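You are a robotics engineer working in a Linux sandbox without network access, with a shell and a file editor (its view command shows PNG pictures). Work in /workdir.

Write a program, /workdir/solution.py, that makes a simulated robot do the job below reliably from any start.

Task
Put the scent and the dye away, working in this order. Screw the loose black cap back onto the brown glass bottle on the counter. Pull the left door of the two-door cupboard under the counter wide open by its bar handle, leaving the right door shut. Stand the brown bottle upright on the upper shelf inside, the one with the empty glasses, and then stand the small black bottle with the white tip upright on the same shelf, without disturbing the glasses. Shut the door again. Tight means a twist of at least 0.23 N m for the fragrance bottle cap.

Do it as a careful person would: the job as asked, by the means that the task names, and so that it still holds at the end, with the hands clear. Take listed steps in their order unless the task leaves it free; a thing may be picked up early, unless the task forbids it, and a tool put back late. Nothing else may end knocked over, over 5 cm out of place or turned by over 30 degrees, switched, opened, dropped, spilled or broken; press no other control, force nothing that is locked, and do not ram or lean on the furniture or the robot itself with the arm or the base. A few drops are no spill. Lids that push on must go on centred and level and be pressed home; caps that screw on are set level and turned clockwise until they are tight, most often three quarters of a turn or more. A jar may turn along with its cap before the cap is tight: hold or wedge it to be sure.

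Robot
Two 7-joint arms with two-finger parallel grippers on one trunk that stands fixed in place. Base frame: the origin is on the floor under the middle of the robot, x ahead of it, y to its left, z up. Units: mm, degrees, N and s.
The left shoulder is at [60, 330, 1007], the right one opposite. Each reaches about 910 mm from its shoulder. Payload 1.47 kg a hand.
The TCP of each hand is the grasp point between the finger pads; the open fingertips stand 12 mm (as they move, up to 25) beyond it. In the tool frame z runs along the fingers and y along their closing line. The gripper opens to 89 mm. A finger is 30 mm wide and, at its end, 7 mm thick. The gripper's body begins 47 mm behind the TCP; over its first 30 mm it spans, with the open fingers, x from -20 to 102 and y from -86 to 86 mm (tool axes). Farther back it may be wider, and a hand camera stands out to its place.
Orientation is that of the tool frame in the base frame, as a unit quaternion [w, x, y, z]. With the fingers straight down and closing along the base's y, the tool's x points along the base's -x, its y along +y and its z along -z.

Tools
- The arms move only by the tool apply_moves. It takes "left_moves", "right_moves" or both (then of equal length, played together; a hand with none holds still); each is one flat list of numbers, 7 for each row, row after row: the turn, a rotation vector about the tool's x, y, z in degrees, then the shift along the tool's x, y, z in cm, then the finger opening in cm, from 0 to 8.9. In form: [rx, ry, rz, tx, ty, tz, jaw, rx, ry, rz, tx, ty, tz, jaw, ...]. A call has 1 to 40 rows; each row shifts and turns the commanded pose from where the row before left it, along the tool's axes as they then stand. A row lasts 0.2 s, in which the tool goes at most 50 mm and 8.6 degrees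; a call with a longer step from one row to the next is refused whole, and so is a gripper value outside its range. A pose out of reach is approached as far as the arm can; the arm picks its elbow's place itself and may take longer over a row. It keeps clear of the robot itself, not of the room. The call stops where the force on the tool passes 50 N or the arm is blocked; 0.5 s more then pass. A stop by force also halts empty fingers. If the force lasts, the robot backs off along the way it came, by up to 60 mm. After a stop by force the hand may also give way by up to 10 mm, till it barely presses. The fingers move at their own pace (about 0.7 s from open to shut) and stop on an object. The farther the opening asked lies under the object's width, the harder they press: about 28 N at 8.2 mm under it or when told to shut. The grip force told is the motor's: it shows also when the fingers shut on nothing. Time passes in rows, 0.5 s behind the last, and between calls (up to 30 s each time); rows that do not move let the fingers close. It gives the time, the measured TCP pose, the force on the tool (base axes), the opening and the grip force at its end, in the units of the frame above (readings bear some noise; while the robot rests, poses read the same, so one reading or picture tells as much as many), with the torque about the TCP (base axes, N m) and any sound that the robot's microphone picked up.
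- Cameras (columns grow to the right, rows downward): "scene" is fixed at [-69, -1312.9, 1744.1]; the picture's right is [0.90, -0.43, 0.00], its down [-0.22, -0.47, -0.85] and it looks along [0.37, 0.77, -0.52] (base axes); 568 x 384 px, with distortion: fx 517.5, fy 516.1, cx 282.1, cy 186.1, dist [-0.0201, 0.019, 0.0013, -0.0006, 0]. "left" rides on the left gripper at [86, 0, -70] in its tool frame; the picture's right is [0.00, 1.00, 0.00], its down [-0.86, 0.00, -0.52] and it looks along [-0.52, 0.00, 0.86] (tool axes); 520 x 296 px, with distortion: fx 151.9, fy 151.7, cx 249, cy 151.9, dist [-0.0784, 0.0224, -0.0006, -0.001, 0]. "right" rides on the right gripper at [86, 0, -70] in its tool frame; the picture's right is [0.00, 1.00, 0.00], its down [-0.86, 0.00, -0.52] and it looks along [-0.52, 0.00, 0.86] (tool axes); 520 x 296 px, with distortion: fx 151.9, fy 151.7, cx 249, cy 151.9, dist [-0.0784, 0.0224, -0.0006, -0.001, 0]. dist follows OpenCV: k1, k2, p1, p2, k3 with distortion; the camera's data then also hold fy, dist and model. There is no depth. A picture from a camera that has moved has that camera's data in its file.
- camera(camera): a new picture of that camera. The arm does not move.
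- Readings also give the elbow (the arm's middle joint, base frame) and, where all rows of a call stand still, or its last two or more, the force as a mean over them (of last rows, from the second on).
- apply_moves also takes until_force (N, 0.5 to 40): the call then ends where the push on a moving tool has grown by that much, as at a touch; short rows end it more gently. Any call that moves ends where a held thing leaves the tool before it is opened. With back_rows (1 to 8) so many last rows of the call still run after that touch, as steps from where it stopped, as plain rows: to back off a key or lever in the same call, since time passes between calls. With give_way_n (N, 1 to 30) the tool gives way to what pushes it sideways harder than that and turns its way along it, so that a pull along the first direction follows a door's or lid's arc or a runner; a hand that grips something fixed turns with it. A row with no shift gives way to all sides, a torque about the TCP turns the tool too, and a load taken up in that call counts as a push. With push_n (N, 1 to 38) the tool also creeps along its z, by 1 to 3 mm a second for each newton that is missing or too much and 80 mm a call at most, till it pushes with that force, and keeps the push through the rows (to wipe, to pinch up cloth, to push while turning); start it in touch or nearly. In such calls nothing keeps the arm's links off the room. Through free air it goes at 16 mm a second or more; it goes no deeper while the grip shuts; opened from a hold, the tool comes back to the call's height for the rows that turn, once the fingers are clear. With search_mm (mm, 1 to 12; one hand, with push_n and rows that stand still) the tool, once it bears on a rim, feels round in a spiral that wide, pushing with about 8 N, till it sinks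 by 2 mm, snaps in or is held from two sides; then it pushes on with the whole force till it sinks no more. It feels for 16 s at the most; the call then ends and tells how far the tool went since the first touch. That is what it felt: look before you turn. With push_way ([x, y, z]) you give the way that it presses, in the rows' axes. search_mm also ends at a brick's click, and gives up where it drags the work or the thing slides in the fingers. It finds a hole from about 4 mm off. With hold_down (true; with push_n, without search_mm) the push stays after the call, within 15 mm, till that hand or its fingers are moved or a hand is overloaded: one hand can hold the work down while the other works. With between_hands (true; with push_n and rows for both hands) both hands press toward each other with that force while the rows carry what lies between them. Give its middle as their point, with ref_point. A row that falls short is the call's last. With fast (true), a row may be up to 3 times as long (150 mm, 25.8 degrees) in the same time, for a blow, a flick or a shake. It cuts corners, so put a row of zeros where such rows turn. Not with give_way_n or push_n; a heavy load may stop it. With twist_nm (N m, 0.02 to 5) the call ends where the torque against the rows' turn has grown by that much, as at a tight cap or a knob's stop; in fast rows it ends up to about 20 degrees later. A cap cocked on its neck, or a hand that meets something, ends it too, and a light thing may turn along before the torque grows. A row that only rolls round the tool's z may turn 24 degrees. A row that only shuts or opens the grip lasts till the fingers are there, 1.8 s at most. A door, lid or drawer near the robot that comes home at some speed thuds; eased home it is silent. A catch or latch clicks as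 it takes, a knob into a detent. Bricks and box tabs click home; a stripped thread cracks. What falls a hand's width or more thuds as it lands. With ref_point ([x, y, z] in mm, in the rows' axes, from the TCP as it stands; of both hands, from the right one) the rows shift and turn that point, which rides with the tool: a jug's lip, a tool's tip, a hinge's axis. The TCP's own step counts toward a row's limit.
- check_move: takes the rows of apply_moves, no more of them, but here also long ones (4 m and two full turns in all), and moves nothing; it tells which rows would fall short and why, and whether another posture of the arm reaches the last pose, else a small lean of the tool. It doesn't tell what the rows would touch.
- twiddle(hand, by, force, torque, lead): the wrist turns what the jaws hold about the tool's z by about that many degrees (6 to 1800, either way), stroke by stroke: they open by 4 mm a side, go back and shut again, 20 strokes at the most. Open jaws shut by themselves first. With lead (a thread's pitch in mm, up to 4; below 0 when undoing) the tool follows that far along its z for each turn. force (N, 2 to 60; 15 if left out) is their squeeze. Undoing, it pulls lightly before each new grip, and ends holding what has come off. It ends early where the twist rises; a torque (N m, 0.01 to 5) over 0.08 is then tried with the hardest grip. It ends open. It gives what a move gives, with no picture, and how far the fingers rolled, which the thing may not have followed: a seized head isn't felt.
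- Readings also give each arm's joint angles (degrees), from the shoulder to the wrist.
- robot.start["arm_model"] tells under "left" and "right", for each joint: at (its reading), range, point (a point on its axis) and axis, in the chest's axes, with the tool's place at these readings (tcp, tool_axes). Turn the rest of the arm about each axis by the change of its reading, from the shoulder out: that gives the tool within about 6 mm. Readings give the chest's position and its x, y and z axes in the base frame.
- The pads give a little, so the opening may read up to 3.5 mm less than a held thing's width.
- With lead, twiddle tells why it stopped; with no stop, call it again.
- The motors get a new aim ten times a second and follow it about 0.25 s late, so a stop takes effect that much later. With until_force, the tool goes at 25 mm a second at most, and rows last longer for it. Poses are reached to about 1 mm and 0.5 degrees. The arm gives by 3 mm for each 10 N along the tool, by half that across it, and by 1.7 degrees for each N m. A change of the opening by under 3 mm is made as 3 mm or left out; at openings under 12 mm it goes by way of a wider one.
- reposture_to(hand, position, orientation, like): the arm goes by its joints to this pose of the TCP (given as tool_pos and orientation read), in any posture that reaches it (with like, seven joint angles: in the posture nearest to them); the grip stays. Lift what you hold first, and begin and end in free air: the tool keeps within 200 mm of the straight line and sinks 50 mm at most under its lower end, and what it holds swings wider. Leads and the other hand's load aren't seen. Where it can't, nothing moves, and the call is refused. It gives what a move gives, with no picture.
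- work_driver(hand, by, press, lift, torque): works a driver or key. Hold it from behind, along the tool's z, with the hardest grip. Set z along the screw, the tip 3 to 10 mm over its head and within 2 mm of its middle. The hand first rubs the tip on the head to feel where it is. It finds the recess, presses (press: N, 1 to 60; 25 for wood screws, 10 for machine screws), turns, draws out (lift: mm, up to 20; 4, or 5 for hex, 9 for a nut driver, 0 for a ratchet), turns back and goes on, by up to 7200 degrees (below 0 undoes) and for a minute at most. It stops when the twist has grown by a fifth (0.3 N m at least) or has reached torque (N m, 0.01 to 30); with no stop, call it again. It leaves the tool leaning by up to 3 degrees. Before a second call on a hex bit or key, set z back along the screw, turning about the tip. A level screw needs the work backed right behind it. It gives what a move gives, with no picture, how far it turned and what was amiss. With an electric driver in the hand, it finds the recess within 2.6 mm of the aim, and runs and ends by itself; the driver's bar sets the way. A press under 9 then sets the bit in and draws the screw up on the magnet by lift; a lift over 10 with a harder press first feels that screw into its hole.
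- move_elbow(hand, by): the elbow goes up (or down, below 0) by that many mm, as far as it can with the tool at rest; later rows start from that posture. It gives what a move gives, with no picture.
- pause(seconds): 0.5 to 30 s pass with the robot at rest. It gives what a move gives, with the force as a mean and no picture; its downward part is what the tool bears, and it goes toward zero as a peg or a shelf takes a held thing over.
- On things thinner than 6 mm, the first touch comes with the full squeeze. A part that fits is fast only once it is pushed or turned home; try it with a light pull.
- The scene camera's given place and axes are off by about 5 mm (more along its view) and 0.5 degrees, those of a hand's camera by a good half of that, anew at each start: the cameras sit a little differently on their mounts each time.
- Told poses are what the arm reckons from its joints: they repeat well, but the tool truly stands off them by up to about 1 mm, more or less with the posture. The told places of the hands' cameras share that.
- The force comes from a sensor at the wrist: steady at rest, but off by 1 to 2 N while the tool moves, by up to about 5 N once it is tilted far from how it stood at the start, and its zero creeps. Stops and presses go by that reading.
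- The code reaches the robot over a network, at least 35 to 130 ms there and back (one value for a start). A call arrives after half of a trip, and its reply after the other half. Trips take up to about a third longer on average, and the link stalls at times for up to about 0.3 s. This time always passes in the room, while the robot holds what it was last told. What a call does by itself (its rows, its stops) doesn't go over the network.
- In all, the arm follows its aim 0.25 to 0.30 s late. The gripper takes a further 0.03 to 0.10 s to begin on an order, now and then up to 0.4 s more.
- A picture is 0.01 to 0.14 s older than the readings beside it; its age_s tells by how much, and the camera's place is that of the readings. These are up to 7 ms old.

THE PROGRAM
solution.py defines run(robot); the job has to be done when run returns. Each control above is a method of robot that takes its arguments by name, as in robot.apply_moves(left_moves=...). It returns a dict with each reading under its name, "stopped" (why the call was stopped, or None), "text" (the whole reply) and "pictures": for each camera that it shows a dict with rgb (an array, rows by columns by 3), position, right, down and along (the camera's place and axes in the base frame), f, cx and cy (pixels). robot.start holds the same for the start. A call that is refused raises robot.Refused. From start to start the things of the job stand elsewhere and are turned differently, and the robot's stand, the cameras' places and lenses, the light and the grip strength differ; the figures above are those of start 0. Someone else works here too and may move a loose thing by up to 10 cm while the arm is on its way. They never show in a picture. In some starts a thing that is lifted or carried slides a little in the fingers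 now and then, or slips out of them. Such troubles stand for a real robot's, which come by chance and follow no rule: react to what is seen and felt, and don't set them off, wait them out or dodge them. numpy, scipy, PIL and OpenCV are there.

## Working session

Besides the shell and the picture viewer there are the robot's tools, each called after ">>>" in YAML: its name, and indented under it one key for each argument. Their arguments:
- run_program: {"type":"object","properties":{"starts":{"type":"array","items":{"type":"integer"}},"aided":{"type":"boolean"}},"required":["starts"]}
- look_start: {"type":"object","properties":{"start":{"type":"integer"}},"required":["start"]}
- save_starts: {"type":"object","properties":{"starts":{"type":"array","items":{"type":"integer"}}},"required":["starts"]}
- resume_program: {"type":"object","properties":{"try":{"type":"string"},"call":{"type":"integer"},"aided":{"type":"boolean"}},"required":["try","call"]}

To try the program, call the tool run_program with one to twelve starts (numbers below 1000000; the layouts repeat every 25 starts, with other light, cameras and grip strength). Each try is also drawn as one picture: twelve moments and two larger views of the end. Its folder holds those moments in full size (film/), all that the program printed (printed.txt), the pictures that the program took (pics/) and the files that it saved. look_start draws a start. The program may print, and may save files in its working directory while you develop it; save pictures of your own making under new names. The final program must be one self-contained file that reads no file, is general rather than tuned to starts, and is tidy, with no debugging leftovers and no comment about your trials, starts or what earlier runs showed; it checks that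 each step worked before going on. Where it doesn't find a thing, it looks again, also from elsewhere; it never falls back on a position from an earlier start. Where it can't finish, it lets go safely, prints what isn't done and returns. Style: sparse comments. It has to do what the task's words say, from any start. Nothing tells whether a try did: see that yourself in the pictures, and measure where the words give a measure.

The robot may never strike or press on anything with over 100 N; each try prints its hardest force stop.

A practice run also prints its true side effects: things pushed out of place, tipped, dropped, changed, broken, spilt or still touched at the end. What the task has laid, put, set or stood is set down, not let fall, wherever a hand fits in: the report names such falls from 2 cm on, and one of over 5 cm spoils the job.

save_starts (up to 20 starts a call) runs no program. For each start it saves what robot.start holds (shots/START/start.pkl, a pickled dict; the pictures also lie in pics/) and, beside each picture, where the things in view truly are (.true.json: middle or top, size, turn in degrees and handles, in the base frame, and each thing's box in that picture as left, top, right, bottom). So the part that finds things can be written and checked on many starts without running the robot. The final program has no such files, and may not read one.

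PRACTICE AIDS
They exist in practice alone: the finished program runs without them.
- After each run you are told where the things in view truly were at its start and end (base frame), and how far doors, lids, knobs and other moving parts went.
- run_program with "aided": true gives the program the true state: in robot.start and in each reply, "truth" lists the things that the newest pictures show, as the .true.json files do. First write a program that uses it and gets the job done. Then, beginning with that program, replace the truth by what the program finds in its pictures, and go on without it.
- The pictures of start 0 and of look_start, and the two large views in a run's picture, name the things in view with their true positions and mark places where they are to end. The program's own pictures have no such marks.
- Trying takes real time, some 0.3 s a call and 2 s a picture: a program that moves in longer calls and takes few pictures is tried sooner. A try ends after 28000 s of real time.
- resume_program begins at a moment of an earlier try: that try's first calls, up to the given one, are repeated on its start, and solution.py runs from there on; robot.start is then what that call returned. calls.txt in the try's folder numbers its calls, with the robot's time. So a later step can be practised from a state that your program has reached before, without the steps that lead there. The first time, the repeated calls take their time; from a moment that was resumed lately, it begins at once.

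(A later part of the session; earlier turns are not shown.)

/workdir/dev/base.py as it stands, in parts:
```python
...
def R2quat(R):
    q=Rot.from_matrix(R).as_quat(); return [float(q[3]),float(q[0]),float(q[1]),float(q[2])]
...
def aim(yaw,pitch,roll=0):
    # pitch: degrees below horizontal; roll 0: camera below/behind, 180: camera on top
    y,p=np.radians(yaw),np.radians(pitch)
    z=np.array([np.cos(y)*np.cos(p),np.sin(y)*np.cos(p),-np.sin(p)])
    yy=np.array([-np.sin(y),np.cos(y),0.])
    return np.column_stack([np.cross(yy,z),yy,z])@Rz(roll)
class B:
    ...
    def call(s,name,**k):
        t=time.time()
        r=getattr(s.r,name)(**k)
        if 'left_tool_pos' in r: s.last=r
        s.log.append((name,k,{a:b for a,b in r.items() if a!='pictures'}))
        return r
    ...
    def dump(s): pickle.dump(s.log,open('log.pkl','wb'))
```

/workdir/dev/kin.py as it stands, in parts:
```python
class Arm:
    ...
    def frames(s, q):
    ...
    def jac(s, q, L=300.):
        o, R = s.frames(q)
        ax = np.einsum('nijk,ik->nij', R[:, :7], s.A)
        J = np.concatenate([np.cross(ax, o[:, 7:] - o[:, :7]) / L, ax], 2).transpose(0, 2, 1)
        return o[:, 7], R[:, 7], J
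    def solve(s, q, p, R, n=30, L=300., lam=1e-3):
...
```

View /workdir/dev/a.png

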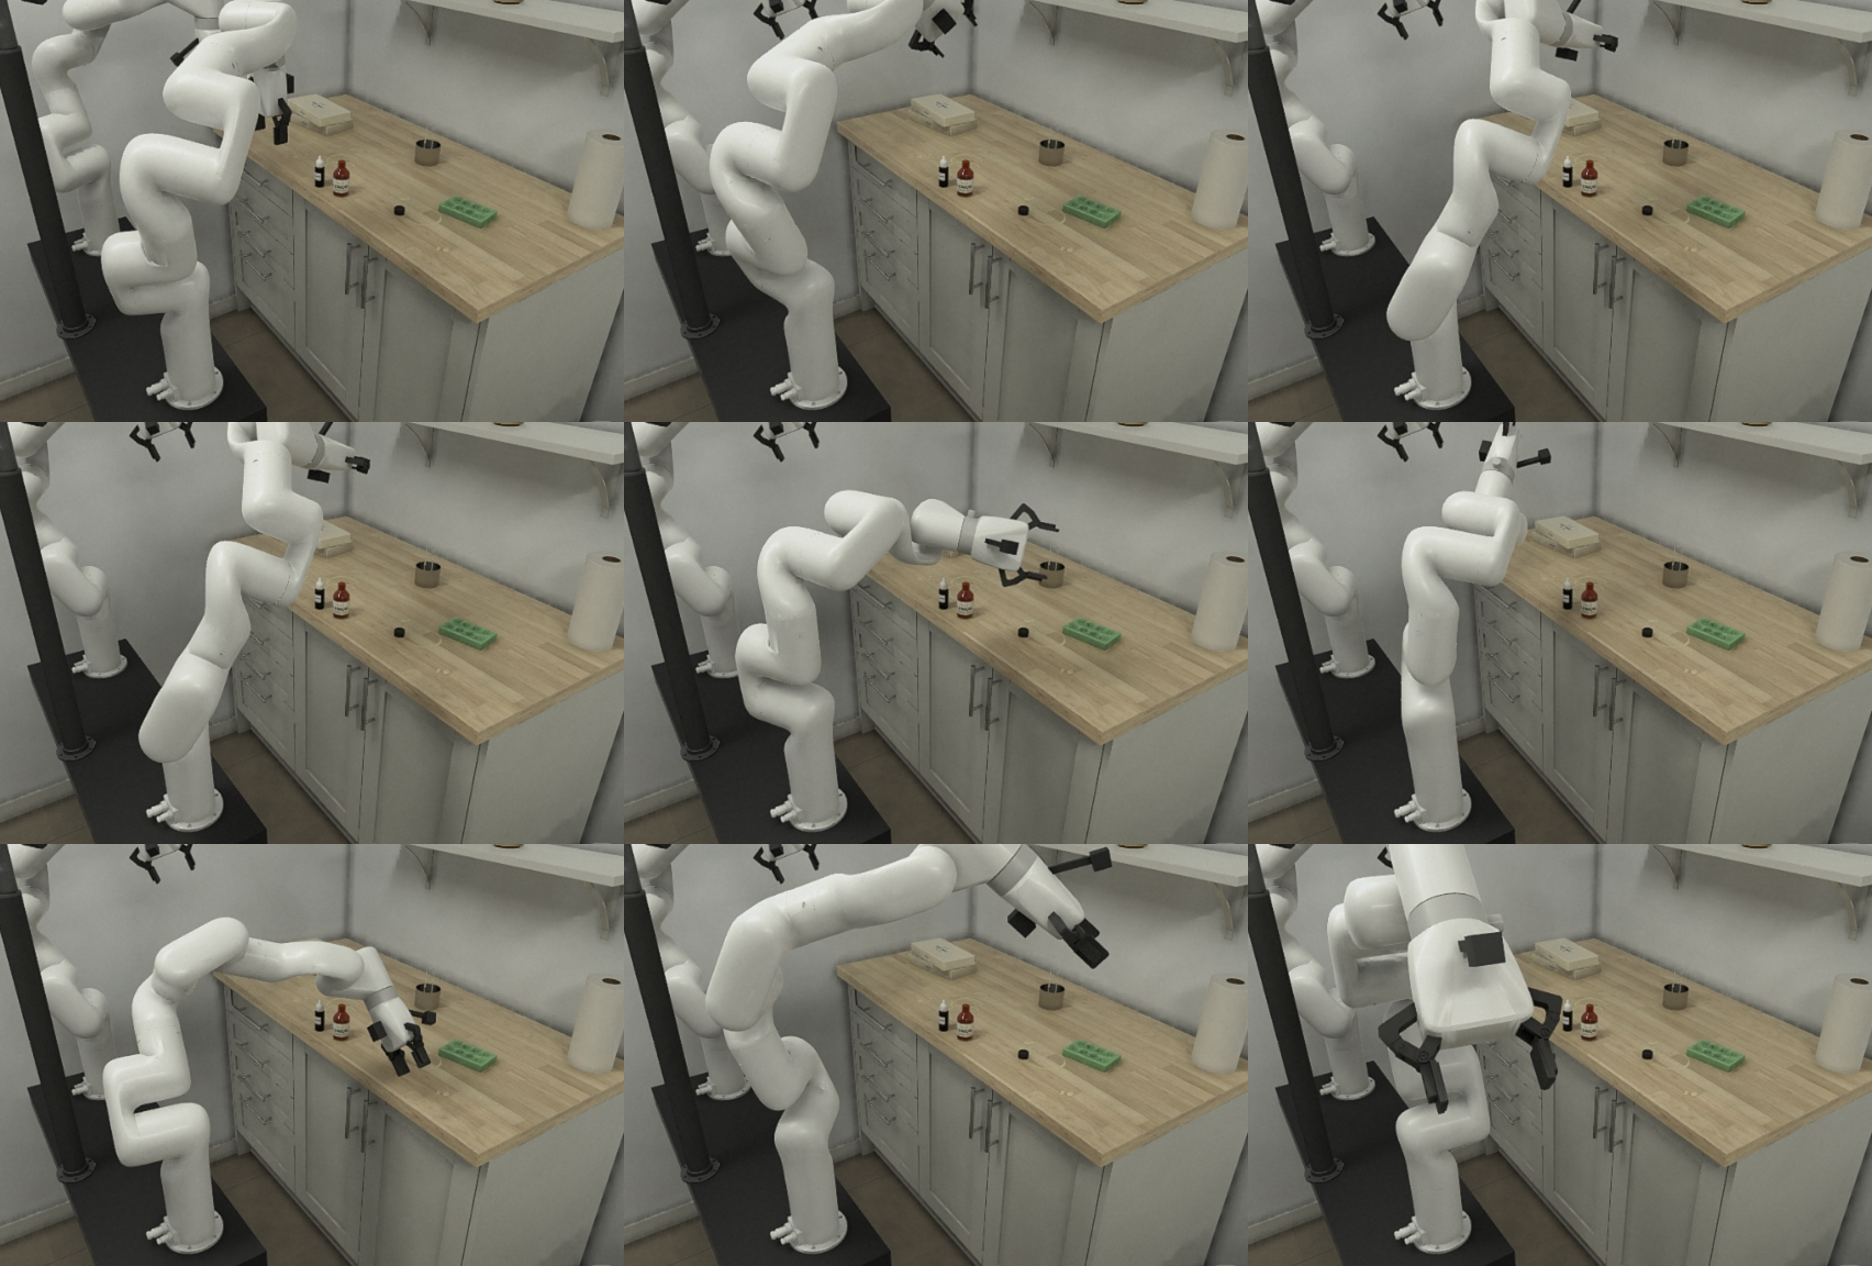

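```bash
cd /workdir; cat > dev/ns.py <<'E'
exec(open('dev/base.py').read()); exec(open('dev/kin.py').read())
import sys
np.set_printoptions(precision=1,suppress=True,linewidth=200)
d=pickle.load(open('shots/0/start.pkl','rb'))
arms={h:Arm(d['arm_model'][h],np.array(d['chest position'])) for h in('left','right')}
for run in sys.argv[1:]:
    log=pickle.load(open(f'runs/{run}/log.pkl','rb')); last=None
    for name,k,r in log:
        if 'left_tool_pos' not in r: continue
        if last is not None and name=='apply_moves':
            for h in arms:
                if h+'_moves' not in k: continue
                rows=np.array(k[h+'_moves']).reshape(-1,7)
                if not np.abs(rows[:,:6]).any(): continue
                a=arms[h]; q=np.radians(last[h+'_joint angles']); o,R=a.frames(q); p,R=o[0,7],R[0,7]
                fkerr=p-last[h+'_tool_pos']
                for row in rows:
                    for f in (.25,.5,.75,1):
                        q,e=a.solve(q,p+R@row[3:6]*10*f,R@Rot.from_rotvec(np.radians(row[:3])*f).as_matrix(),n=3,lam=1e-5)
                    p=p+R@row[3:6]*10; R=R@Rot.from_rotvec(np.radians(row[:3])).as_matrix()
                got=np.array(r[h+'_joint angles'])
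                print(h,len(rows),'got',got,'err',got-np.degrees(q[0]),'fk',fkerr,'pos',np.array(r[h+'_tool_pos'])-p)
        last=r
E
python3 dev/ns.py 003_start0 004_start0 005_start20
```

```text
right 2 got [  65.5  -27.8  -25.1  100.3  -11.7  105.  -140.1] err [-0.3  0.4  0.2 -0.4  0.5  0.2 -0.3] fk [-0.  -0.5 -0.4] pos [-0.4  1.   0.5]
left 6 got [  32.   -23.2  -22.2   98.7   -8.7  102.7 -170.3] err [-0.5  0.1  0.3  0.1  0.1 -0.2 -0.1] fk [0.1 0.3 0.2] pos [ 0.2  0.3 -0.6]
right 6 got [  52.7  -44.5  -27.7  153.6  -46.2   47.7 -126.4] err [ 0.1 -0.1  0.1 -0.  -0.   0.  -0.2] fk [0.3 0.1 0. ] pos [-0.3  0.6  0.9]
right 4 got [  45.2  -21.   -30.8  160.9 -124.8   23.4  -50.5] err [ 2.4 -0.5 -2.4  0.2  0.3  0.9 -0.6] fk [ 0.1  0.1 -0.1] pos [ 0.3 -0.6 -0.4]
right 3 got [  53.5    8.5  -35.2  147.4 -152.9   24.5   -8.9] err [-0.3  0.1  0.3 -0.   0.1  0.1  0.2] fk [0.  0.5 0.6] pos [ 0.6 -0.9 -0.4]
right 4 got [  47.    23.2  -28.8  137.  -161.3   25.1    4.2] err [-0.7 -0.1  0.7 -0.   0.2 -0.1 -0.6] fk [-0.2  0.7 -0. ] pos [-0.8  0.2 -1.1]
right 5 got [  60.9   13.6  -33.9  149.8 -134.6   26.5  -10.9] err [ 0.9  0.4 -0.7 -0.  -0.3  0.3  0.8] fk [-0.   0.7  0.1] pos [ 0.3 -0.5 -1. ]
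right 5 got [  70.4    6.4  -28.2  156.8 -100.6   31.7  -26.1] err [-1.   0.4  1.  -0.3  0.6  0.2 -0.1] fk [0.1 0.4 0.2] pos [ 1.4 -0.3 -0.7]
right 5 got [ 78.    6.8 -17.9 153.9 -70.4  36.7 -33. ] err [-1.   0.1  0.7 -0.2 -0.8 -0.1  0.4] fk [-0.2 -0.1 -0.1] pos [ 2.1  0.3 -0.2]
right 5 got [ 85.5  13.9 -13.1 142.1 -46.2  42.1 -37.4] err [ 3.1  0.4 -3.2  0.1 -0.2 -0.1  0.7] fk [0.1 0.3 0.3] pos [ 3.2 -1.9 -0.5]
right 6 got [ 85.2  23.5  -7.4 125.  -30.8  48.8 -40.1] err [-0.  -0.3  0.2  0.7 -1.3  0.4  1.5] fk [-0.5  0.2 -0. ] pos [ 0.7 -4.5  0.1]
right 6 got [ 83.9  36.4  -5.5 101.7 -18.6  57.4 -44. ] err [ 1.3  0.1 -1.1 -0.3  1.1  0.8 -0.8] fk [-0.2  0.   0.1] pos [-3.2 -0.8  0.6]
right 10 got [ 81.7  22.2  -0.9  83.7 -15.9  87.7 -52.6] err [-4.1 -0.7  3.6  0.   0.7 -0.4 -1.4] fk [-0.4  0.1  0.1] pos [2.8 0.7 4.2]
right 8 got [ 70.2 -32.  -17.8 149.3 -57.3  49.9 -92.3] err [ 1.9 -0.5 -1.4 -0.1 -0.7  0.9  0.8] fk [ 0.6 -0.2 -0.5] pos [-1.3  0.4  1. ]
right 5 got [  62.8    0.4  -21.7  147.4 -105.8   31.7  -42.4] err [ 0.1  0.2 -0.1 -0.1 -0.1  0.1 -0.3] fk [ 0.4 -0.2 -0. ] pos [ 0.7 -0.4 -0.6]
right 3 got [  66.8   30.   -17.8  140.7 -126.5   56.8   -2.8] err [ 0.9 -0.  -1.  -0.  -0.  -0.3  0.6] fk [-0.  -0.1  0.1] pos [0.4 0.4 1.4]
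right 3 got [  60.6   42.5  -19.3  127.5 -132.3   57.5   -0.3] err [-0.6 -0.2  0.5 -0.   0.1 -0.1 -0.9] fk [ 0.6 -0.2  0.2] pos [-0.8 -0.4 -0.9]
right 3 got [  63.6   46.8  -16.   116.6 -121.8   55.6   -8.6] err [ 0.8  0.5 -0.5 -0.2  0.5 -0.   0.6] fk [0.6 0.1 0.3] pos [-0.6  0.9 -1. ]
right 4 got [  58.2   40.6  -22.5  134.5 -141.3   60.2    6.9] err [-1.  -0.6  0.7  0.2 -0.5  0.2 -0.7] fk [-1.   0.2 -0.8] pos [ 1.  -0.2  2. ]
right 3 got [-18.8   6.4  67.9  95.    2.  -43.6  91.7] err [ 0.2 -0.6 -0.7  0.2 -0.2  0.   0.9] fk [ 0.3  0.  -0.3] pos [-0.9 -0.6  0.5]
right 3 got [-30.7 -12.   46.  104.6 -22.1 -50.2 140.6] err [ 0.2  0.1 -0.1  0.1  0.4 -0.1 -0.2] fk [-0.4  0.7 -0.3] pos [ 0.5 -1.2  0.2]
right 3 got [-30.5 -25.3  46.2 129.  -13.1 -65.7 139.8] err [-1.5 -0.9  0.9  0.1 -0.1 -0.1  1.4] fk [ 0.4 -0.8  0.2] pos [-0.6  0.6 -0.7]
right 3 got [-25.9  16.2  81.  109.7  -0.4 -60.   81.9] err [ 52.6  24.7 -33.9  -0.2   0.2  -0.2 -29.9] fk [-0.6  0.8  0.3] pos [ 1.2 -0.4  0.2]
right 3 got [ 79.9  34.9 -94.3  96.7  -4.3  72.8  -3.9] err [ 0.  -0.8  0.3 -0.1 -0.6  0.1  0.1] fk [0.2 0.2 0.1] pos [-0.4 -0.8  0.2]
right 3 got [ 70.2  31.7 -93.6  99.2  -5.9  64.2 -10.3] err [-0.6  0.6  0.2 -0.3  0.8  0.1 -0.6] fk [0.4 0.6 0.4] pos [ 1.  -0.  -0.7]
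right 3 got [  84.6   34.8 -102.3  123.6   -6.2   48.3   -5. ] err [ 0.3  0.  -0.2  0.3 -0.4 -0.1  0.3] fk [ 0.1 -0.   0.2] pos [-1.3 -1.1  0. ]
right 3 got [ 80.2  38.5 -89.3 110.2  -2.1  59.8   2.1] err [ 0.1 -0.2 -0.   0.1 -0.2 -0.1  0.3] fk [ 0.2  0.6 -0.1] pos [ 0.1 -0.1  0.1]
```

```bash
cd /workdir; cat > dev/e4.py <<'E'
def run(robot):
    b=B(robot)
    arms={h:Arm(robot.start['arm_model'][h],np.array(robot.start['chest position'])) for h in('left','right')}
    def joints(h,qd,tag=''):
        o,R=arms[h].frames(np.radians(qd))
        t0=b.last['time_s']; q0=np.array(b.last[h+'_joint angles'])
        sv=np.linalg.svd(arms[h].jac(np.radians(qd))[2][0])[1][-1]
        try:
            r=b.call('reposture_to',hand=h,position=[float(x) for x in o[0,7]],orientation=R2quat(R[0,7]),like=[float(x) for x in qd])
        except robot.Refused as e:
            print(tag,'REFUSED',np.round(qd),'sv %.3f'%sv,e); return None
        dev=np.abs(np.array(r[h+'_joint angles'])-qd).max()
        print(tag,'want',np.round(qd),'step %.0f sv %.3f dt %.1f dev %.1f'%(np.abs(q0-qd).max(),sv,r['time_s']-t0,dev),r['stopped'] or '', r[h+'_joint angles'] if dev>4 else '')
        return dev
    joints('left',[0,-30,0,80,0,110,-100])
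    home=[0,-30,0,90,0,60,0]
    joints('right',home)
    for q5 in (0,45,90):
        for q6 in (40,30,25,20,15,10,0,-10,-20,-30,-40,-60):
            d=joints('right',[0,-30,0,100,q5,q6,0])
            if d is not None and d>20:
                joints('right',home,'  back')
        joints('right',home,'  back')
    rng=np.random.default_rng(0)
    for i in range(90):
        q0=np.array(b.last['right_joint angles'])
        for _ in range(1000):
            q=q0+rng.uniform(-30,30,7)
            if (np.radians(q)<arms['right'].lo+.05).any() or (np.radians(q)>arms['right'].hi-.05).any(): continue
            o,R=arms['right'].frames(np.radians(q))
            if o[0,3:,2].min()>1100 and o[0,3:,0].max()<800 and o[0,3:,1].max()<-80 and o[0,3:,0].min()>-100 and np.linalg.norm(o[0,7]-o[0,0])>450: break
        else: q=np.array(home,float)
        joints('right',q)
    b.dump()
E
cat dev/base.py dev/kin.py dev/e4.py > solution.py
```

```text
(no output)
```

>>> run_program:
  starts: [20]

```text
start 20: the program ran to its end; ended at 200 s after 131 calls; force stops 0; side effects: none; picture: runs/006_start20/film.png
truly, at the start (base frame, mm): lemon fragrance bottle middle [646.0, -44.0, 960.0], turned -45.0 degrees; left wax counter cupboard door middle [632.0, -14.0, 510.0], turned to 0.0 degrees (shut 0.0, open 94.0); dye bottle middle [623.0, 30.0, 954.0], turned -90.0 degrees; dropper cap middle [623.0, 30.0, 989.0], turned -90.0 degrees
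truly, at the end (base frame, mm): lemon fragrance bottle middle [646.0, -44.0, 960.0], turned -45.0 degrees; left wax counter cupboard door middle [632.0, -14.0, 510.0], turned to 0.0 degrees (shut 0.0, open 94.0); dye bottle middle [623.0, 30.0, 954.0], turned -90.0 degrees
truly, parts that move: left wax counter cupboard door turns from 0 (shut) to 94 (open) degrees: 0 at the start, 0 to 0 on the way, 0 at the end
.  12.] step 29 sv 0.045 dt 1.6 dev 8.2  [3.2, -30.0, 7.1, 35.8, 118.2, -53.3, 13.7]
 want [ -0.  -0.  29.  43. 100. -42.  29.] step 30 sv 0.061 dt 1.4 dev 0.9  
 want [-26.  -7.  19.  46. 108. -62.  27.] step 25 sv 0.096 dt 1.4 dev 11.4  [-14.4, -7.4, 10.5, 48.0, 104.8, -62.4, 28.3]
 want [  9.  -3.   6.  33. 124. -54.  11.] step 23 sv 0.036 dt 1.5 dev 10.3  [-1.7, -3.2, 14.4, 33.7, 125.8, -53.1, 11.2]
 want [-24. -26.  39.  28. 145. -29.  -5.] step 25 sv 0.016 dt 1.4 dev 18.4  [-21.8, -23.0, 51.3, 26.2, 126.6, -33.1, 0.3]
 want [-23. -20.  39.  24.  99. -15.  25.] step 27 sv 0.039 dt 1.6 dev 6.4  [-25.3, -21.9, 32.5, 25.8, 105.5, -12.3, 27.2]
 want [-18. -22.  14.  49. 128.  -9.  40.] step 23 sv 0.071 dt 1.3 dev 2.6  
 want [-23.  -4.  34.  66. 113. -36.  51.] step 29 sv 0.131 dt 1.4 dev 1.6  
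 want [-29.  19.  56.  69. 105. -23.  65.] step 24 sv 0.072 dt 1.3 dev 1.8  
 want [ -8.  18.  29.  66.  93. -21.  86.] step 25 sv 0.033 dt 1.4 dev 0.6  
 want [-27.  17.  34.  83. 119. -18. 112.] step 26 sv 0.067 dt 1.4 dev 4.9  [-24.2, 16.5, 30.3, 81.4, 124.4, -17.3, 108.1]
 want [-27.  22.   2.  72.  94. -18. 115.] step 30 sv 0.023 dt 1.7 dev 2.0  
 want [-51.   7.  20.  92.  90.   1.  99.] step 24 sv 0.086 dt 2.1 dev 3.0  
 want [-36.  10.  13. 101.  60. -19.  88.] step 29 sv 0.051 dt 1.5 dev 1.5  
 want [-24.   4.  11. 111.  53. -46. 115.] step 28 sv 0.214 dt 1.4 dev 8.7  [-31.8, 4.1, 20.1, 111.1, 53.1, -46.7, 114.2]
 want [ -7.  24.  41.  88.  41. -29. 101.] step 25 sv 0.135 dt 1.4 dev 0.9  
 want [-33.  10.  15.  60.  45. -48.  75.] step 28 sv 0.152 dt 1.5 dev 1.1  
 want [ -9. -12. -10.  89.  54. -34.  80.] step 28 sv 0.138 dt 1.4 dev 0.4  
 want [-34.   9. -15.  83.  32. -58.  81.] step 26 sv 0.294 dt 3.4 dev 114.4  [79.9, -39.9, -77.2, 77.9, 5.2, -69.1, 32.9]
 want [ 84. -39. -70. 101.   5. -76.  18.] step 23 sv 0.317 dt 2.1 dev 1.2  
 want [ 84. -38. -86. 120.   2. -55.   5.] step 21 sv 0.338 dt 2.1 dev 0.4  
 want [111. -61. -70.  91. -13. -33.  -4.] step 29 sv 0.325 dt 2.7 dev 61.9  [114.5, -31.9, -114.0, 83.8, -30.4, -44.3, 58.3]
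 want [ 136.  -13. -136.  106.  -29.  -30.   44.] step 22 sv 0.155 dt 1.3 dev 6.9  [130.5, -14.2, -129.0, 106.5, -26.0, -29.5, 39.4]
 want [ 113.    7. -123.   85.  -34.   -8.   37.] step 22 sv 0.062 dt 1.3 dev 1.1  
 want [ 105.   -3. -104.   83.   -7.  -19.   52.] step 27 sv 0.043 dt 1.4 dev 0.7  
 want [  91.   13. -132.   60.  -20.    3.   40.] step 29 sv 0.123 dt 1.4 dev 4.9  [89.9, 13.3, -131.2, 60.7, -15.5, 2.8, 36.3]
```

```bash
cd /workdir; head -42 runs/006_start20/printed.txt | cut -c1-170; echo; tail -n +43 runs/006_start20/printed.txt | grep -E 'REF|\] *$' | head -24| cut -c1-170
```

```text
 want [   0  -30    0   80    0  110 -100] step 65 sv 0.322 dt 2.2 dev 1.3  
 want [  0 -30   0  90   0  60   0] step 140 sv 0.327 dt 3.6 dev 1.1  
 want [  0 -30   0 100   0  40   0] step 20 sv 0.367 dt 1.4 dev 1.0  
 want [  0 -30   0 100   0  30   0] step 10 sv 0.375 dt 1.2 dev 1.0  
 want [  0 -30   0 100   0  25   0] step 5 sv 0.352 dt 0.9 dev 1.0  
 want [  0 -30   0 100   0  20   0] step 5 sv 0.327 dt 1.0 dev 1.0  
 want [  0 -30   0 100   0  15   0] step 5 sv 0.304 dt 1.0 dev 1.1  
 want [  0 -30   0 100   0  10   0] step 5 sv 0.282 dt 0.9 dev 1.1  
 want [  0 -30   0 100   0   0   0] step 10 sv 0.242 dt 1.1 dev 1.1  
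 want [  0 -30   0 100   0 -10   0] step 10 sv 0.214 dt 1.0 dev 1.2  
 want [  0 -30   0 100   0 -20   0] step 10 sv 0.202 dt 1.1 dev 1.1  
 want [  0 -30   0 100   0 -30   0] step 10 sv 0.211 dt 1.0 dev 1.0  
 want [  0 -30   0 100   0 -40   0] step 10 sv 0.239 dt 1.1 dev 1.1  
 want [  0 -30   0 100   0 -60   0] step 20 sv 0.332 dt 1.4 dev 1.3  
  back want [  0 -30   0  90   0  60   0] step 120 sv 0.327 dt 3.2 dev 0.5  
 want [  0 -30   0 100  45  40   0] step 46 sv 0.354 dt 1.8 dev 1.1  
 want [  0 -30   0 100  45  30   0] step 10 sv 0.320 dt 1.0 dev 0.6  
 want [  0 -30   0 100  45  25   0] step 6 sv 0.298 dt 1.0 dev 1.1  
 want [  0 -30   0 100  45  20   0] step 6 sv 0.274 dt 0.9 dev 1.6  
 want [  0 -30   0 100  45  15   0] step 6 sv 0.249 dt 1.0 dev 0.5  
 want [  0 -30   0 100  45  10   0] step 6 sv 0.225 dt 1.0 dev 1.0  
 want [  0 -30   0 100  45   0   0] step 10 sv 0.180 dt 1.0 dev 2.0  
 want [  0 -30   0 100  45 -10   0] step 10 sv 0.147 dt 1.1 dev 2.3  
 want [  0 -30   0 100  45 -20   0] step 11 sv 0.138 dt 1.1 dev 2.2  
 want [  0 -30   0 100  45 -30   0] step 10 sv 0.157 dt 1.0 dev 1.4  
 want [  0 -30   0 100  45 -40   0] step 10 sv 0.195 dt 1.1 dev 0.7  
 want [  0 -30   0 100  45 -60   0] step 20 sv 0.288 dt 1.3 dev 1.1  
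  back want [  0 -30   0  90   0  60   0] step 120 sv 0.327 dt 3.2 dev 1.5  
 want [  0 -30   0 100  90  40   0] step 89 sv 0.329 dt 2.6 dev 1.5  
 want [  0 -30   0 100  90  30   0] step 10 sv 0.273 dt 1.3 dev 0.7  
 want [  0 -30   0 100  90  25   0] step 5 sv 0.243 dt 0.9 dev 0.8  
 want [  0 -30   0 100  90  20   0] step 6 sv 0.212 dt 1.0 dev 1.9  
 want [  0 -30   0 100  90  15   0] step 6 sv 0.180 dt 1.0 dev 1.1  
 want [  0 -30   0 100  90  10   0] step 5 sv 0.148 dt 0.9 dev 0.6  
 want [  0 -30   0 100  90   0   0] step 11 sv 0.083 dt 1.1 dev 0.4  
 want [  0 -30   0 100  90 -10   0] step 10 sv 0.018 dt 1.0 dev 2.3  
 want [  0 -30   0 100  90 -20   0] step 10 sv 0.046 dt 1.1 dev 1.4  
 want [  0 -30   0 100  90 -30   0] step 10 sv 0.107 dt 1.0 dev 1.2  
 want [  0 -30   0 100  90 -40   0] step 10 sv 0.166 dt 1.1 dev 0.2  
 want [  0 -30   0 100  90 -60   0] step 20 sv 0.263 dt 1.3 dev 0.6  
  back want [  0 -30   0  90   0  60   0] step 120 sv 0.327 dt 3.1 dev 0.3  
 want [ 14. -27.  26. 109. -30.  81. -28.] step 30 sv 0.374 dt 1.7 dev 0.4  

 want [-24.  -6.  44.  33. -18.  75. -80.] step 25 sv 0.024 dt 1.4 dev 6.1  [-17.7, -6.1, 40.2, 33.5, -20.0, 75.1, -79.2]
 want [-41. -10.  67.  43. -54.  84. -64.] step 30 sv 0.035 dt 1.4 dev 4.7  [-45.5, -10.2, 69.8, 42.2, -51.6, 83.6, -64.7]
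 want [-64.  -6.  76.  70. -77.  84. -50.] step 28 sv 0.058 dt 1.4 dev 5.5  [-58.3, -4.3, 72.3, 70.1, -79.3, 84.7, -49.7]
 want [ -56.   22.   75.   64. -112.   23.  -21.] step 24 sv 0.198 dt 2.2 dev 5.0  [-53.7, 19.9, 70.2, 63.5, -109.4, 21.5, -20.0]
 want [-48.  29.  95.  37. -89.  14. -30.] step 26 sv 0.105 dt 1.3 dev 5.8  [-48.1, 27.4, 90.3, 37.8, -83.5, 12.8, -31.0]
 want [ -3.  40. 108.  23. -48.  37. -10.] step 29 sv 0.014 dt 1.5 dev 26.0  [-3.0, 36.3, 87.1, 22.8, -22.5, 34.7, -16.0]
 want [ -0.  29.  78.  17. -21.  27.  -5.] step 25 sv 0.032 dt 1.3 dev 17.7  [-5.2, 25.8, 68.5, 22.8, -3.0, 23.9, -8.6]
 want [-56.   1.  69.  17.  71. -11.   8.] step 29 sv 0.031 dt 1.4 dev 5.2  [-52.9, 1.2, 68.3, 17.7, 65.8, -11.8, 11.0]
 want [-48.  30.  89.  34.  89.  -4.   2.] step 29 sv 0.056 dt 1.5 dev 6.7  [-46.5, 29.1, 81.8, 33.4, 93.7, -1.9, 2.8]
 want [-45.  13.  98.  14.  98.   0.  13.] step 20 sv 0.007 dt 1.3 dev 9.8  [-39.6, 11.9, 88.7, 12.5, 98.9, 0.4, 17.2]
 want [-42.   8. 101.  17.  89. -38.  37.] step 26 sv 0.018 dt 1.3 dev 4.7  [-45.3, 7.4, 98.6, 18.3, 93.4, -36.6, 37.6]
 want [-26.   1.  86.   5.  85. -32.  39.] step 19 sv 0.007 dt 1.4 dev 12.8  [-38.8, 1.1, 94.2, 5.8, 89.0, -31.8, 40.3]
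 want [-57.  -3. 106.  16.  90. -31.  50.] step 12 sv 0.011 dt 1.1 dev 16.9  [-40.5, -1.4, 97.5, 18.8, 79.5, -32.9, 53.2]
 want [-67.  -0.  77.  35. 107. -39.  70.] step 29 sv 0.011 dt 2.2 dev 6.7  [-61.2, 1.5, 77.0, 33.8, 100.7, -41.1, 70.1]
 want [-12.  15.  33.  30. 105.   4.  48.] step 22 sv 0.049 dt 2.1 dev 13.8  [-16.5, 16.5, 47.0, 28.8, 96.3, 1.3, 47.1]
 want [-39.  40.  57.  29.  60. -23.  52.] step 26 sv 0.021 dt 1.4 dev 4.4  [-38.6, 38.5, 52.6, 30.7, 60.8, -22.9, 55.1]
 want [-29.  14.  58.  45.  79. -18.  33.] step 25 sv 0.016 dt 1.5 dev 7.3  [-26.4, 11.7, 50.8, 47.3, 75.7, -16.4, 40.2]
 want [-51.   1.  76.  46.  99. -19.  56.] step 26 sv 0.019 dt 1.4 dev 9.8  [-41.6, 4.1, 74.4, 42.6, 95.5, -22.3, 51.8]
 want [-48.  19.  61.  49.  56. -32.  30.] step 23 sv 0.053 dt 1.4 dev 7.9  [-44.5, 16.8, 53.2, 48.7, 59.6, -30.3, 31.4]
 want [-32.   1.  32.  64.  70. -35.  10.] step 22 sv 0.087 dt 1.3 dev 14.1  [-45.6, 0.7, 45.9, 63.0, 70.4, -34.6, 8.4]
 want [-24.  34.  23.  23.  54. -33. -50.] step 25 sv 0.024 dt 1.3 dev 5.0  [-26.1, 31.8, 23.8, 28.2, 50.1, -34.1, -45.8]
 want [-12.  53.  47.  29.  29. -51. -49.] step 23 sv 0.027 dt 1.4 dev 22.6  [-6.3, 53.0, 24.6, 25.4, 44.9, -46.7, -43.7]
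 want [ 14.  24.  38.  19.  45. -65. -18.] step 29 sv 0.027 dt 2.3 dev 5.1  [10.0, 21.9, 39.2, 24.4, 45.9, -66.1, -15.6]
 want [ -8.  26.  45.  46.  44. -46. -14.] step 22 sv 0.089 dt 1.3 dev 6.4  [-4.4, 25.6, 38.6, 44.5, 46.2, -45.4, -13.2]
```

```bash
cd /workdir; cat > dev/t.py <<'E'
exec(open('dev/base.py').read()); exec(open('dev/kin.py').read())
np.set_printoptions(precision=1,suppress=True,linewidth=200)
d=pickle.load(open('shots/20/start.pkl','rb'))
arms={h:Arm(d['arm_model'][h],np.array(d['chest position'])) for h in('left','right')}
log=pickle.load(open(f'runs/006_start20/log.pkl','rb')); last=d
for i,(name,k,r) in enumerate(log):
    h=k['hand']; dev=np.array(r[h+'_joint angles'])-k['like']
    if i<16 or np.abs(dev).max()>40:
        o,R=arms[h].frames(np.radians(k['like']))
        print(np.array(k['like']),dev,np.array(r[h+'_tool_pos'])-k['position'])
        if np.abs(dev).max()>40: print('   from',last[h+'_joint angles'],last[h+'_tool_pos'],'\n',o[0,[3,4,6,7]],R[0,7,:,2], r[h+'_elbow'])
    last=r
for q in ([20,-20,0,110,0,20,0],[20,0,0,110,0,-40,0]):
    o,R=arms['right'].frames(np.radians(q)); print(o[0,[3,4,6,7]],R[0,7,:,2])
E
python3 dev/t.py
```

```text
[   0.  -30.    0.   80.    0.  110. -100.] [-1.3 -0.1  0.4  0.   0.7 -0.1 -0.5] [-0.1 -0.3  0.5]
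[  0. -30.   0.  90.   0.  60.   0.] [ 1.1  0.1 -0.5 -0.1 -0.8  0.1  0.5] [0.2 0.3 0.1]
[  0. -30.   0. 100.   0.  40.   0.] [ 1.   0.1 -0.6 -0.1 -0.9  0.1  0.5] [ 0.2 -0.3 -0.1]
[  0. -30.   0. 100.   0.  30.   0.] [ 0.9  0.  -0.5  0.  -1.   0.   0.6] [-0.3  0.6 -0.2]
[  0. -30.   0. 100.   0.  25.   0.] [ 0.9  0.1 -0.6  0.  -1.  -0.1  0.6] [ 0.7 -0.   0. ]
[  0. -30.   0. 100.   0.  20.   0.] [ 0.9  0.  -0.6  0.2 -1.  -0.3  0.7] [-0.   0.1  0. ]
[  0. -30.   0. 100.   0.  15.   0.] [ 0.9  0.1 -0.6 -0.1 -1.1  0.   0.7] [ 0.  -0.2  0.2]
[  0. -30.   0. 100.   0.  10.   0.] [ 0.7 -0.1 -0.5  0.2 -1.1 -0.2  0.8] [-0.2  0.1 -0.4]
[  0. -30.   0. 100.   0.   0.   0.] [ 0.7  0.1 -0.6 -0.1 -1.1 -0.1  0.8] [ 0.3 -0.6  0.1]
[  0. -30.   0. 100.   0. -10.   0.] [ 0.5  0.1 -0.5 -0.1 -1.2  0.1  0.8] [-0.   0.4  0.3]
[  0. -30.   0. 100.   0. -20.   0.] [-0.4  0.   0.   0.1 -0.9  0.   1.1] [ 0.2 -0.4 -0.5]
[  0. -30.   0. 100.   0. -30.   0.] [-0.8  0.   0.2  0.  -0.6 -0.1  1. ] [-0.5 -0.3  0.1]
[  0. -30.   0. 100.   0. -40.   0.] [-1.   0.   0.3  0.1 -0.4 -0.1  1.1] [-0.4 -0.  -0.3]
[  0. -30.   0. 100.   0. -60.   0.] [-1.3  0.1  0.6 -0.1  0.4  0.   0.6] [ 0.3 -0.2 -0.1]
[  0. -30.   0.  90.   0.  60.   0.] [ 0.5  0.1 -0.2 -0.1 -0.5  0.1  0.2] [-0.1 -0.2  0. ]
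[  0. -30.   0. 100.  45.  40.   0.] [ 1.1  0.1 -0.5  0.1 -0.6 -0.4  0.3] [0.3 0.2 0. ]
[-34.5   9.  -14.7  82.7  31.5 -57.9  81.3] [114.4 -48.9 -62.5  -4.8 -26.3 -11.2 -48.4] [-0.3  0.3  0.4]
   from [-8.7, -11.5, -9.8, 89.2, 53.4, -34.7, 80.0] [422.2, -643.4, 1599.0] 
 [[ 131.8 -395.2 1288.4]
 [ 359.8 -653.5 1357. ]
 [ 307.9 -685.1 1464.2]
 [ 315.1 -788.  1572.9]] [ 0.  -0.7  0.7] [78.8, -515.0, 1239.2]
[110.7 -61.2 -70.   91.2 -13.4 -33.3  -3.6] [  3.8  29.3 -44.   -7.4 -17.  -11.   61.9] [ 0.   0.5 -0.3]
   from [84.2, -37.9, -86.2, 120.0, 2.4, -55.5, 5.4] [613.9, -588.3, 1311.1] 
 [[ 194.2 -544.5 1163.8]
 [ 498.4 -434.7 1300.5]
 [ 554.8 -498.5 1389.7]
 [ 673.8 -494.3 1480.6]] [0.8 0.  0.6] [174.9, -467.1, 1245.0]
[[  12.3 -347.3 1300.2]
 [ 334.3 -230.1 1377.7]
 [ 444.4 -190.1 1415.9]
 [ 576.7 -141.9 1364.6]] [ 0.9  0.3 -0.3]
[[ 109.5 -311.9 1300. ]
 [ 436.9 -192.8 1255.6]
 [ 498.2 -170.5 1360.2]
 [ 630.5 -122.3 1411.4]] [0.9 0.3 0.3]
```

```bash
cd /workdir; cat > dev/e5.py <<'E'
def run(robot):
    b=B(robot)
    arms={h:Arm(robot.start['arm_model'][h],np.array(robot.start['chest position'])) for h in('left','right')}
    def joints(h,qd,tag=''):
        o,R=arms[h].frames(np.radians(qd))
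        t0=b.last['time_s']; q0=np.array(b.last[h+'_joint angles'])
        try:
            r=b.call('reposture_to',hand=h,position=[float(x) for x in o[0,7]],orientation=R2quat(R[0,7]),like=[float(x) for x in qd])
        except robot.Refused as e:
            print(tag,'REFUSED',np.round(qd),e); return None
        dev=np.abs(np.array(r[h+'_joint angles'])-qd).max()
        print(tag,'want',np.round(qd),np.round(o[0,7]),'step %.0f dt %.1f dev %.1f'%(np.abs(q0-qd).max(),r['time_s']-t0,dev),r['stopped'] or '', r[h+'_joint angles'] if dev>4 else '')
        return dev
    joints('left',[20,-30,0,80,0,110,-100])
    for a,c in (([20,-20,0,90,0,60,-60],[20,-20,0,110,0,20,0]),([-8.7, -11.5, -9.8, 89.2, 53.4, -34.7, 80.0],[-34.5,9,-14.7,82.7,31.5,-57.9,81.3]),([84.2, -37.9, -86.2, 120.0, 2.4, -55.5, 5.4],[110.7,-61.2,-70,91.2,-13.4,-33.3,-3.6])):
        a,c=np.array(a,float),np.array(c,float)
        joints('right',a,'A'); joints('right',c,' C')
        joints('right',a,'A')
        for f in (.25,.5,.75,1): joints('right',a+(c-a)*f,'  f')
    joints('right',[20,-20,0,90,0,60,-60])
    joints('right',[20,-20,0,110,0,50,0])
    for by in (-20,-40,30,100,-30,-30):
        r=b.call('move_elbow',hand='right',by=by); print(by,r['time_s'],r['right_elbow'],r['right_joint angles'],r['right_tool_pos'],[l for l in r['text'].split('\n') if not l.startswith(('left_','right_','chest','time_s'))])
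    for z in (1000,950,930,915,900):
        q,e=arms['right'].solve(np.radians(b.last['right_joint angles']),np.array([680,-420,z]),aim(0,80,180))
        joints('right',np.degrees(q[0]),'z')
    b.dump()
E
cat dev/base.py dev/kin.py dev/e5.py > solution.py
```

```text
(no output)
```

>>> run_program:
  starts: [20]

```text
start 20: the program ran to its end; ended at 59 s after 35 calls; force stops 0; side effects: none; picture: runs/007_start20/film.png
truly, at the start (base frame, mm): lemon fragrance bottle middle [646.0, -44.0, 960.0], turned -45.0 degrees; left wax counter cupboard door middle [632.0, -14.0, 510.0], turned to 0.0 degrees (shut 0.0, open 94.0); dye bottle middle [623.0, 30.0, 954.0], turned -90.0 degrees; dropper cap middle [623.0, 30.0, 989.0], turned -90.0 degrees
truly, at the end (base frame, mm): lemon fragrance bottle middle [646.0, -44.0, 960.0], turned -45.0 degrees; left wax counter cupboard door middle [632.0, -14.0, 510.0], turned to 0.0 degrees (shut 0.0, open 94.0); dye bottle middle [623.0, 30.0, 954.0], turned -90.0 degrees; decoration mould middle [856.0, -324.0, 921.0], turned -78.0 degrees; fragrance bottle cap middle [710.0, -220.0, 919.0], turned -90.0 degrees; right wax counter cupboard door middle [632.0, -399.0, 510.0], turned to 0.0 degrees (shut 0.0, open 94.0)
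truly, parts that move: left wax counter cupboard door turns from 0 (shut) to 94 (open) degrees: 0 at the start, 0 to 0 on the way, 0 at the end; right wax counter cupboard door turns from 0 (shut) to 94 (open) degrees: 0 at the start, 0 to 0 on the way, 0 at the end
1598.] step 88 dt 2.8 dev 0.4  
  f want [-15.  -6. -11.  88.  48. -40.  80.] [ 398. -690. 1594.] step 7 dt 1.0 dev 3.1  
  f want [-22.  -1. -12.  86.  42. -46.  81.] [ 370. -729. 1589.] step 10 dt 1.0 dev 5.7  [-15.9, -1.5, -17.8, 86.2, 42.2, -46.3, 80.6]
  f want [-28.   4. -13.  84.  37. -52.  81.] [ 342. -761. 1583.] step 12 dt 0.9 dev 8.5  [-20.3, 3.8, -22.0, 84.7, 36.9, -51.6, 81.9]
  f want [-34.   9. -15.  83.  32. -58.  81.] [ 315. -788. 1573.] step 14 dt 1.2 dev 0.3  
A want [ 84. -38. -86. 120.   2. -56.   5.] [ 614. -588. 1311.] step 118 dt 3.3 dev 0.6  
 C want [111. -61. -70.  91. -13. -33.  -4.] [ 673. -495. 1481.] step 29 dt 1.9 dev 62.2  [114.3, -31.8, -114.1, 83.6, -30.7, -44.0, 58.6]
A want [ 84. -38. -86. 120.   2. -56.   5.] [ 614. -588. 1311.] step 53 dt 1.9 dev 0.9  
  f want [ 91. -44. -82. 113.  -2. -50.   3.] [ 640. -544. 1364.] step 7 dt 1.0 dev 0.5  
  f want [ 97. -50. -78. 106.  -6. -44.   1.] [ 655. -513. 1413.] step 7 dt 1.2 dev 0.6  
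  f want [104. -55. -74.  98.  -9. -39.  -1.] [ 664. -496. 1453.] step 7 dt 1.0 dev 0.5  
  f want [111. -61. -70.  91. -13. -33.  -4.] [ 673. -495. 1481.] step 7 dt 1.0 dev 0.9  
 want [ 20 -20   0  90   0  60 -60] [ 514. -165. 1390.] step 93 dt 2.9 dev 0.2  
 want [ 20 -20   0 110   0  50   0] [ 538. -156. 1237.] step 60 dt 2.1 dev 1.5  
-20 46.5 [61.0, -434.9, 1285.1] [72.5, -27.8, -38.6, 108.8, -29.5, 55.1, 19.6] [538.5, -156.0, 1237.6] []
-40 47.8 [122.1, -490.1, 1250.1] [97.9, -41.1, -48.8, 106.6, -51.0, 66.9, 32.4] [538.4, -155.8, 1237.7] []
30 48.9 [81.9, -458.1, 1274.9] [83.2, -32.2, -44.1, 108.0, -37.9, 58.8, 25.1] [538.0, -155.4, 1237.5] []
100 50.7 [17.0, -358.9, 1300.0] [27.9, -20.1, -6.2, 110.1, -3.7, 49.9, 2.4] [538.3, -155.6, 1237.3] ['right hand out of reach, approached as far as the arm can: row 1']
-30 52.4 [81.0, -456.9, 1275.2] [82.9, -32.1, -43.9, 108.0, -37.6, 58.7, 24.9] [538.2, -155.9, 1237.7] []
-30 53.6 [121.2, -488.9, 1251.1] [97.7, -41.0, -48.7, 106.6, -50.9, 66.9, 32.5] [538.1, -155.6, 1237.7] []
z want [ 121.  -48. -102.   82.  -49.   77.   18.] [ 680. -420. 1000.] step 53 dt 1.9 dev 0.2  
z want [ 120.  -50. -104.   88.  -52.   71.   20.] [ 680. -420.  950.] step 6 dt 1.0 dev 0.1  
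z want [ 120.  -51. -105.   90.  -54.   69.   21.] [ 680. -420.  930.] step 2 dt 1.0 dev 0.4  
z want [ 120.  -52. -106.   91.  -55.   68.   22.] [ 680. -420.  915.] step 2 dt 0.9 dev 1.0  
z want [ 120.  -53. -107.   92.  -56.   66.   22.] [ 680. -420.  900.] step 2 dt 0.9 dev 2.2
```

```bash
cd /workdir; head -14 runs/007_start20/printed.txt | cut -c1-170
```

```text
 want [  20  -30    0   80    0  110 -100] [ 311.  239. 1361.] step 45 dt 1.7 dev 0.9  
A want [ 20. -20.   0.  90.   0.  60. -60.] [ 514. -165. 1390.] step 80 dt 2.4 dev 0.2  
 C want [ 20. -20.   0. 110.   0.  20.   0.] [ 577. -142. 1365.] step 60 dt 3.7 dev 144.8  [143.4, -29.2, -69.6, 64.4, 107.5, -63.4, -144.8]
A want [ 20. -20.   0.  90.   0.  60. -60.] [ 514. -165. 1390.] step 123 dt 4.0 dev 0.9  
  f want [ 20. -20.   0.  95.   0.  50. -45.] [ 535. -157. 1384.] step 15 dt 1.2 dev 1.7  
  f want [ 20. -20.   0. 100.   0.  40. -30.] [ 553. -150. 1378.] step 16 dt 1.1 dev 0.3  
  f want [ 20. -20.   0. 105.   0.  30. -15.] [ 567. -145. 1372.] step 15 dt 1.2 dev 0.2  
  f want [ 20. -20.   0. 110.   0.  20.   0.] [ 577. -142. 1365.] step 15 dt 1.1 dev 1.0  
A want [ -9. -12. -10.  89.  53. -35.  80.] [ 423. -643. 1598.] step 81 dt 2.5 dev 0.6  
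 C want [-34.   9. -15.  83.  32. -58.  81.] [ 315. -788. 1573.] step 26 dt 2.7 dev 114.2  [79.7, -39.8, -77.3, 78.2, 5.1, -69.2, 33.2]
A want [ -9. -12. -10.  89.  53. -35.  80.] [ 423. -643. 1598.] step 88 dt 2.8 dev 0.4  
  f want [-15.  -6. -11.  88.  48. -40.  80.] [ 398. -690. 1594.] step 7 dt 1.0 dev 3.1  
  f want [-22.  -1. -12.  86.  42. -46.  81.] [ 370. -729. 1589.] step 10 dt 1.0 dev 5.7  [-15.9, -1.5, -17.8, 86.2, 42.2, -46.3, 80.6]
  f want [-28.   4. -13.  84.  37. -52.  81.] [ 342. -761. 1583.] step 12 dt 0.9 dev 8.5  [-20.3, 3.8, -22.0, 84.7, 36.9, -51.6, 81.9]
```

```bash
cd /workdir; python3 - <<'E'
import pickle
log=pickle.load(open('runs/007_start20/log.pkl','rb'))
for n,k,r in log[-4:]: print(k['position'],r['right_tool_pos'],r['right_force'],r['stopped'])
E
cat > dev/cam.py <<'E'
import cv2, json, numpy as np
from PIL import Image
def load(path):
    c=json.load(open(path.replace('.png','.json')))
    c={k:(np.array(v,float) if isinstance(v,list) else v) for k,v in c.items()}
    c['rgb']=np.array(Image.open(path).convert('RGB')); return c
def axes(c): return np.array([c['right'],c['down'],c['along']])
def project(c,X):
    v=(np.asarray(X,float)-c['position'])@axes(c).T
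    x,y=v[...,0]/v[...,2],v[...,1]/v[...,2]; k1,k2,p1,p2,k3=c['dist']; r=x*x+y*y
    g=1+r*(k1+r*(k2+r*k3))
    return np.stack([c['cx']+c['f']*(x*g+2*p1*x*y+p2*(r+2*x*x)),c['cy']+c['fy']*(y*g+p1*(r+2*y*y)+2*p2*x*y)],-1),v[...,2]
def ray(c,uv):
    K=np.array([[c['f'],0,c['cx']],[0,c['fy'],c['cy']],[0,0,1]])
    n=cv2.undistortPointsIter(np.array(uv,float).reshape(-1,1,2),K,c['dist'],None,None,(3,50,1e-9)).reshape(-1,2)
    return np.c_[n,np.ones(len(n))]@axes(c)
def hit(c,uv,ax,val):
    d=ray(c,uv); return c['position']+d*((val-c['position'][ax])/d[:,ax])[:,None]
def rectify(c,o,u,v,nu,nv):
    U,V=np.meshgrid(np.arange(nu),np.arange(nv))
    X=np.array(o,float)+U[...,None]*np.array(u,float)+V[...,None]*np.array(v,float)
    p,z=project(c,X); p[z<=0]=-99
    return cv2.remap(c['rgb'],p[...,0].astype('f'),p[...,1].astype('f'),cv2.INTER_CUBIC)
def grid(im,x0,dx,y0,dy,step=100):
    im=im.copy()
    for i in range(im.shape[1]):
        x=x0+i*dx
        if abs(x/step-round(x/step))<abs(dx)/2/step:
            im[:,i]=im[:,i]*0.7+np.array([0,0,76]); cv2.putText(im,str(int(round(x))),(i+2,12),0,.4,(255,0,0),1)
    for j in range(im.shape[0]):
        y=y0+j*dy
        if abs(y/step-round(y/step))<abs(dy)/2/step:
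            im[j]=im[j]*0.7+np.array([0,0,76]); cv2.putText(im,str(int(round(y))),(2,j-2),0,.4,(255,0,0),1)
    return im
E
cat > dev/t.py <<'E'
exec(open('dev/cam.py').read())
import pickle
d=pickle.load(open('shots/0/start.pkl','rb'))
out=[]
c=d['pictures']['scene']
a=grid(rectify(c,(1300,800,910),(0,-2,0),(-2,0,0),850,450),800,-2,1300,-2)
b=grid(rectify(c,(300,800,740),(0,-2,0),(-2,0,0),850,300),800,-2,300,-2)
e=grid(rectify(c,(573,800,950),(0,-2,0),(0,0,-2),850,450),800,-2,950,-2)
c=d['pictures']['right']
a2=grid(rectify(c,(1300,800,910),(0,-2,0),(-2,0,0),850,450),800,-2,1300,-2)
b2=grid(rectify(c,(300,800,740),(0,-2,0),(-2,0,0),850,300),800,-2,300,-2)
c=load('runs/003_start0/pics/011_right.png')
e2=grid(rectify(c,(573,800,950),(0,-2,0),(0,0,-2),850,450),800,-2,950,-2)
Image.fromarray(np.hstack([np.vstack([a,b,e]),np.vstack([a2,b2,e2])])).save('dev/a.png')
E
python3 dev/t.py
```

```text
[680.0, -419.9999999999999, 949.9999999999998] [679.5, -419.8, 950.1] [-0.6, -0.6, -0.2] None
[679.9999999999999, -419.9999999999999, 930.0000000000001] [680.4, -419.0, 929.3] [0.1, -0.4, -0.3] None
[680.0, -420.0000000000002, 915.0] [680.7, -419.5, 924.6] [-5.4, -1.2, 14.0] None
[680.0, -420.00000000000006, 900.0] [680.6, -419.4, 924.5] [-14.0, -2.5, 35.7] None
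```

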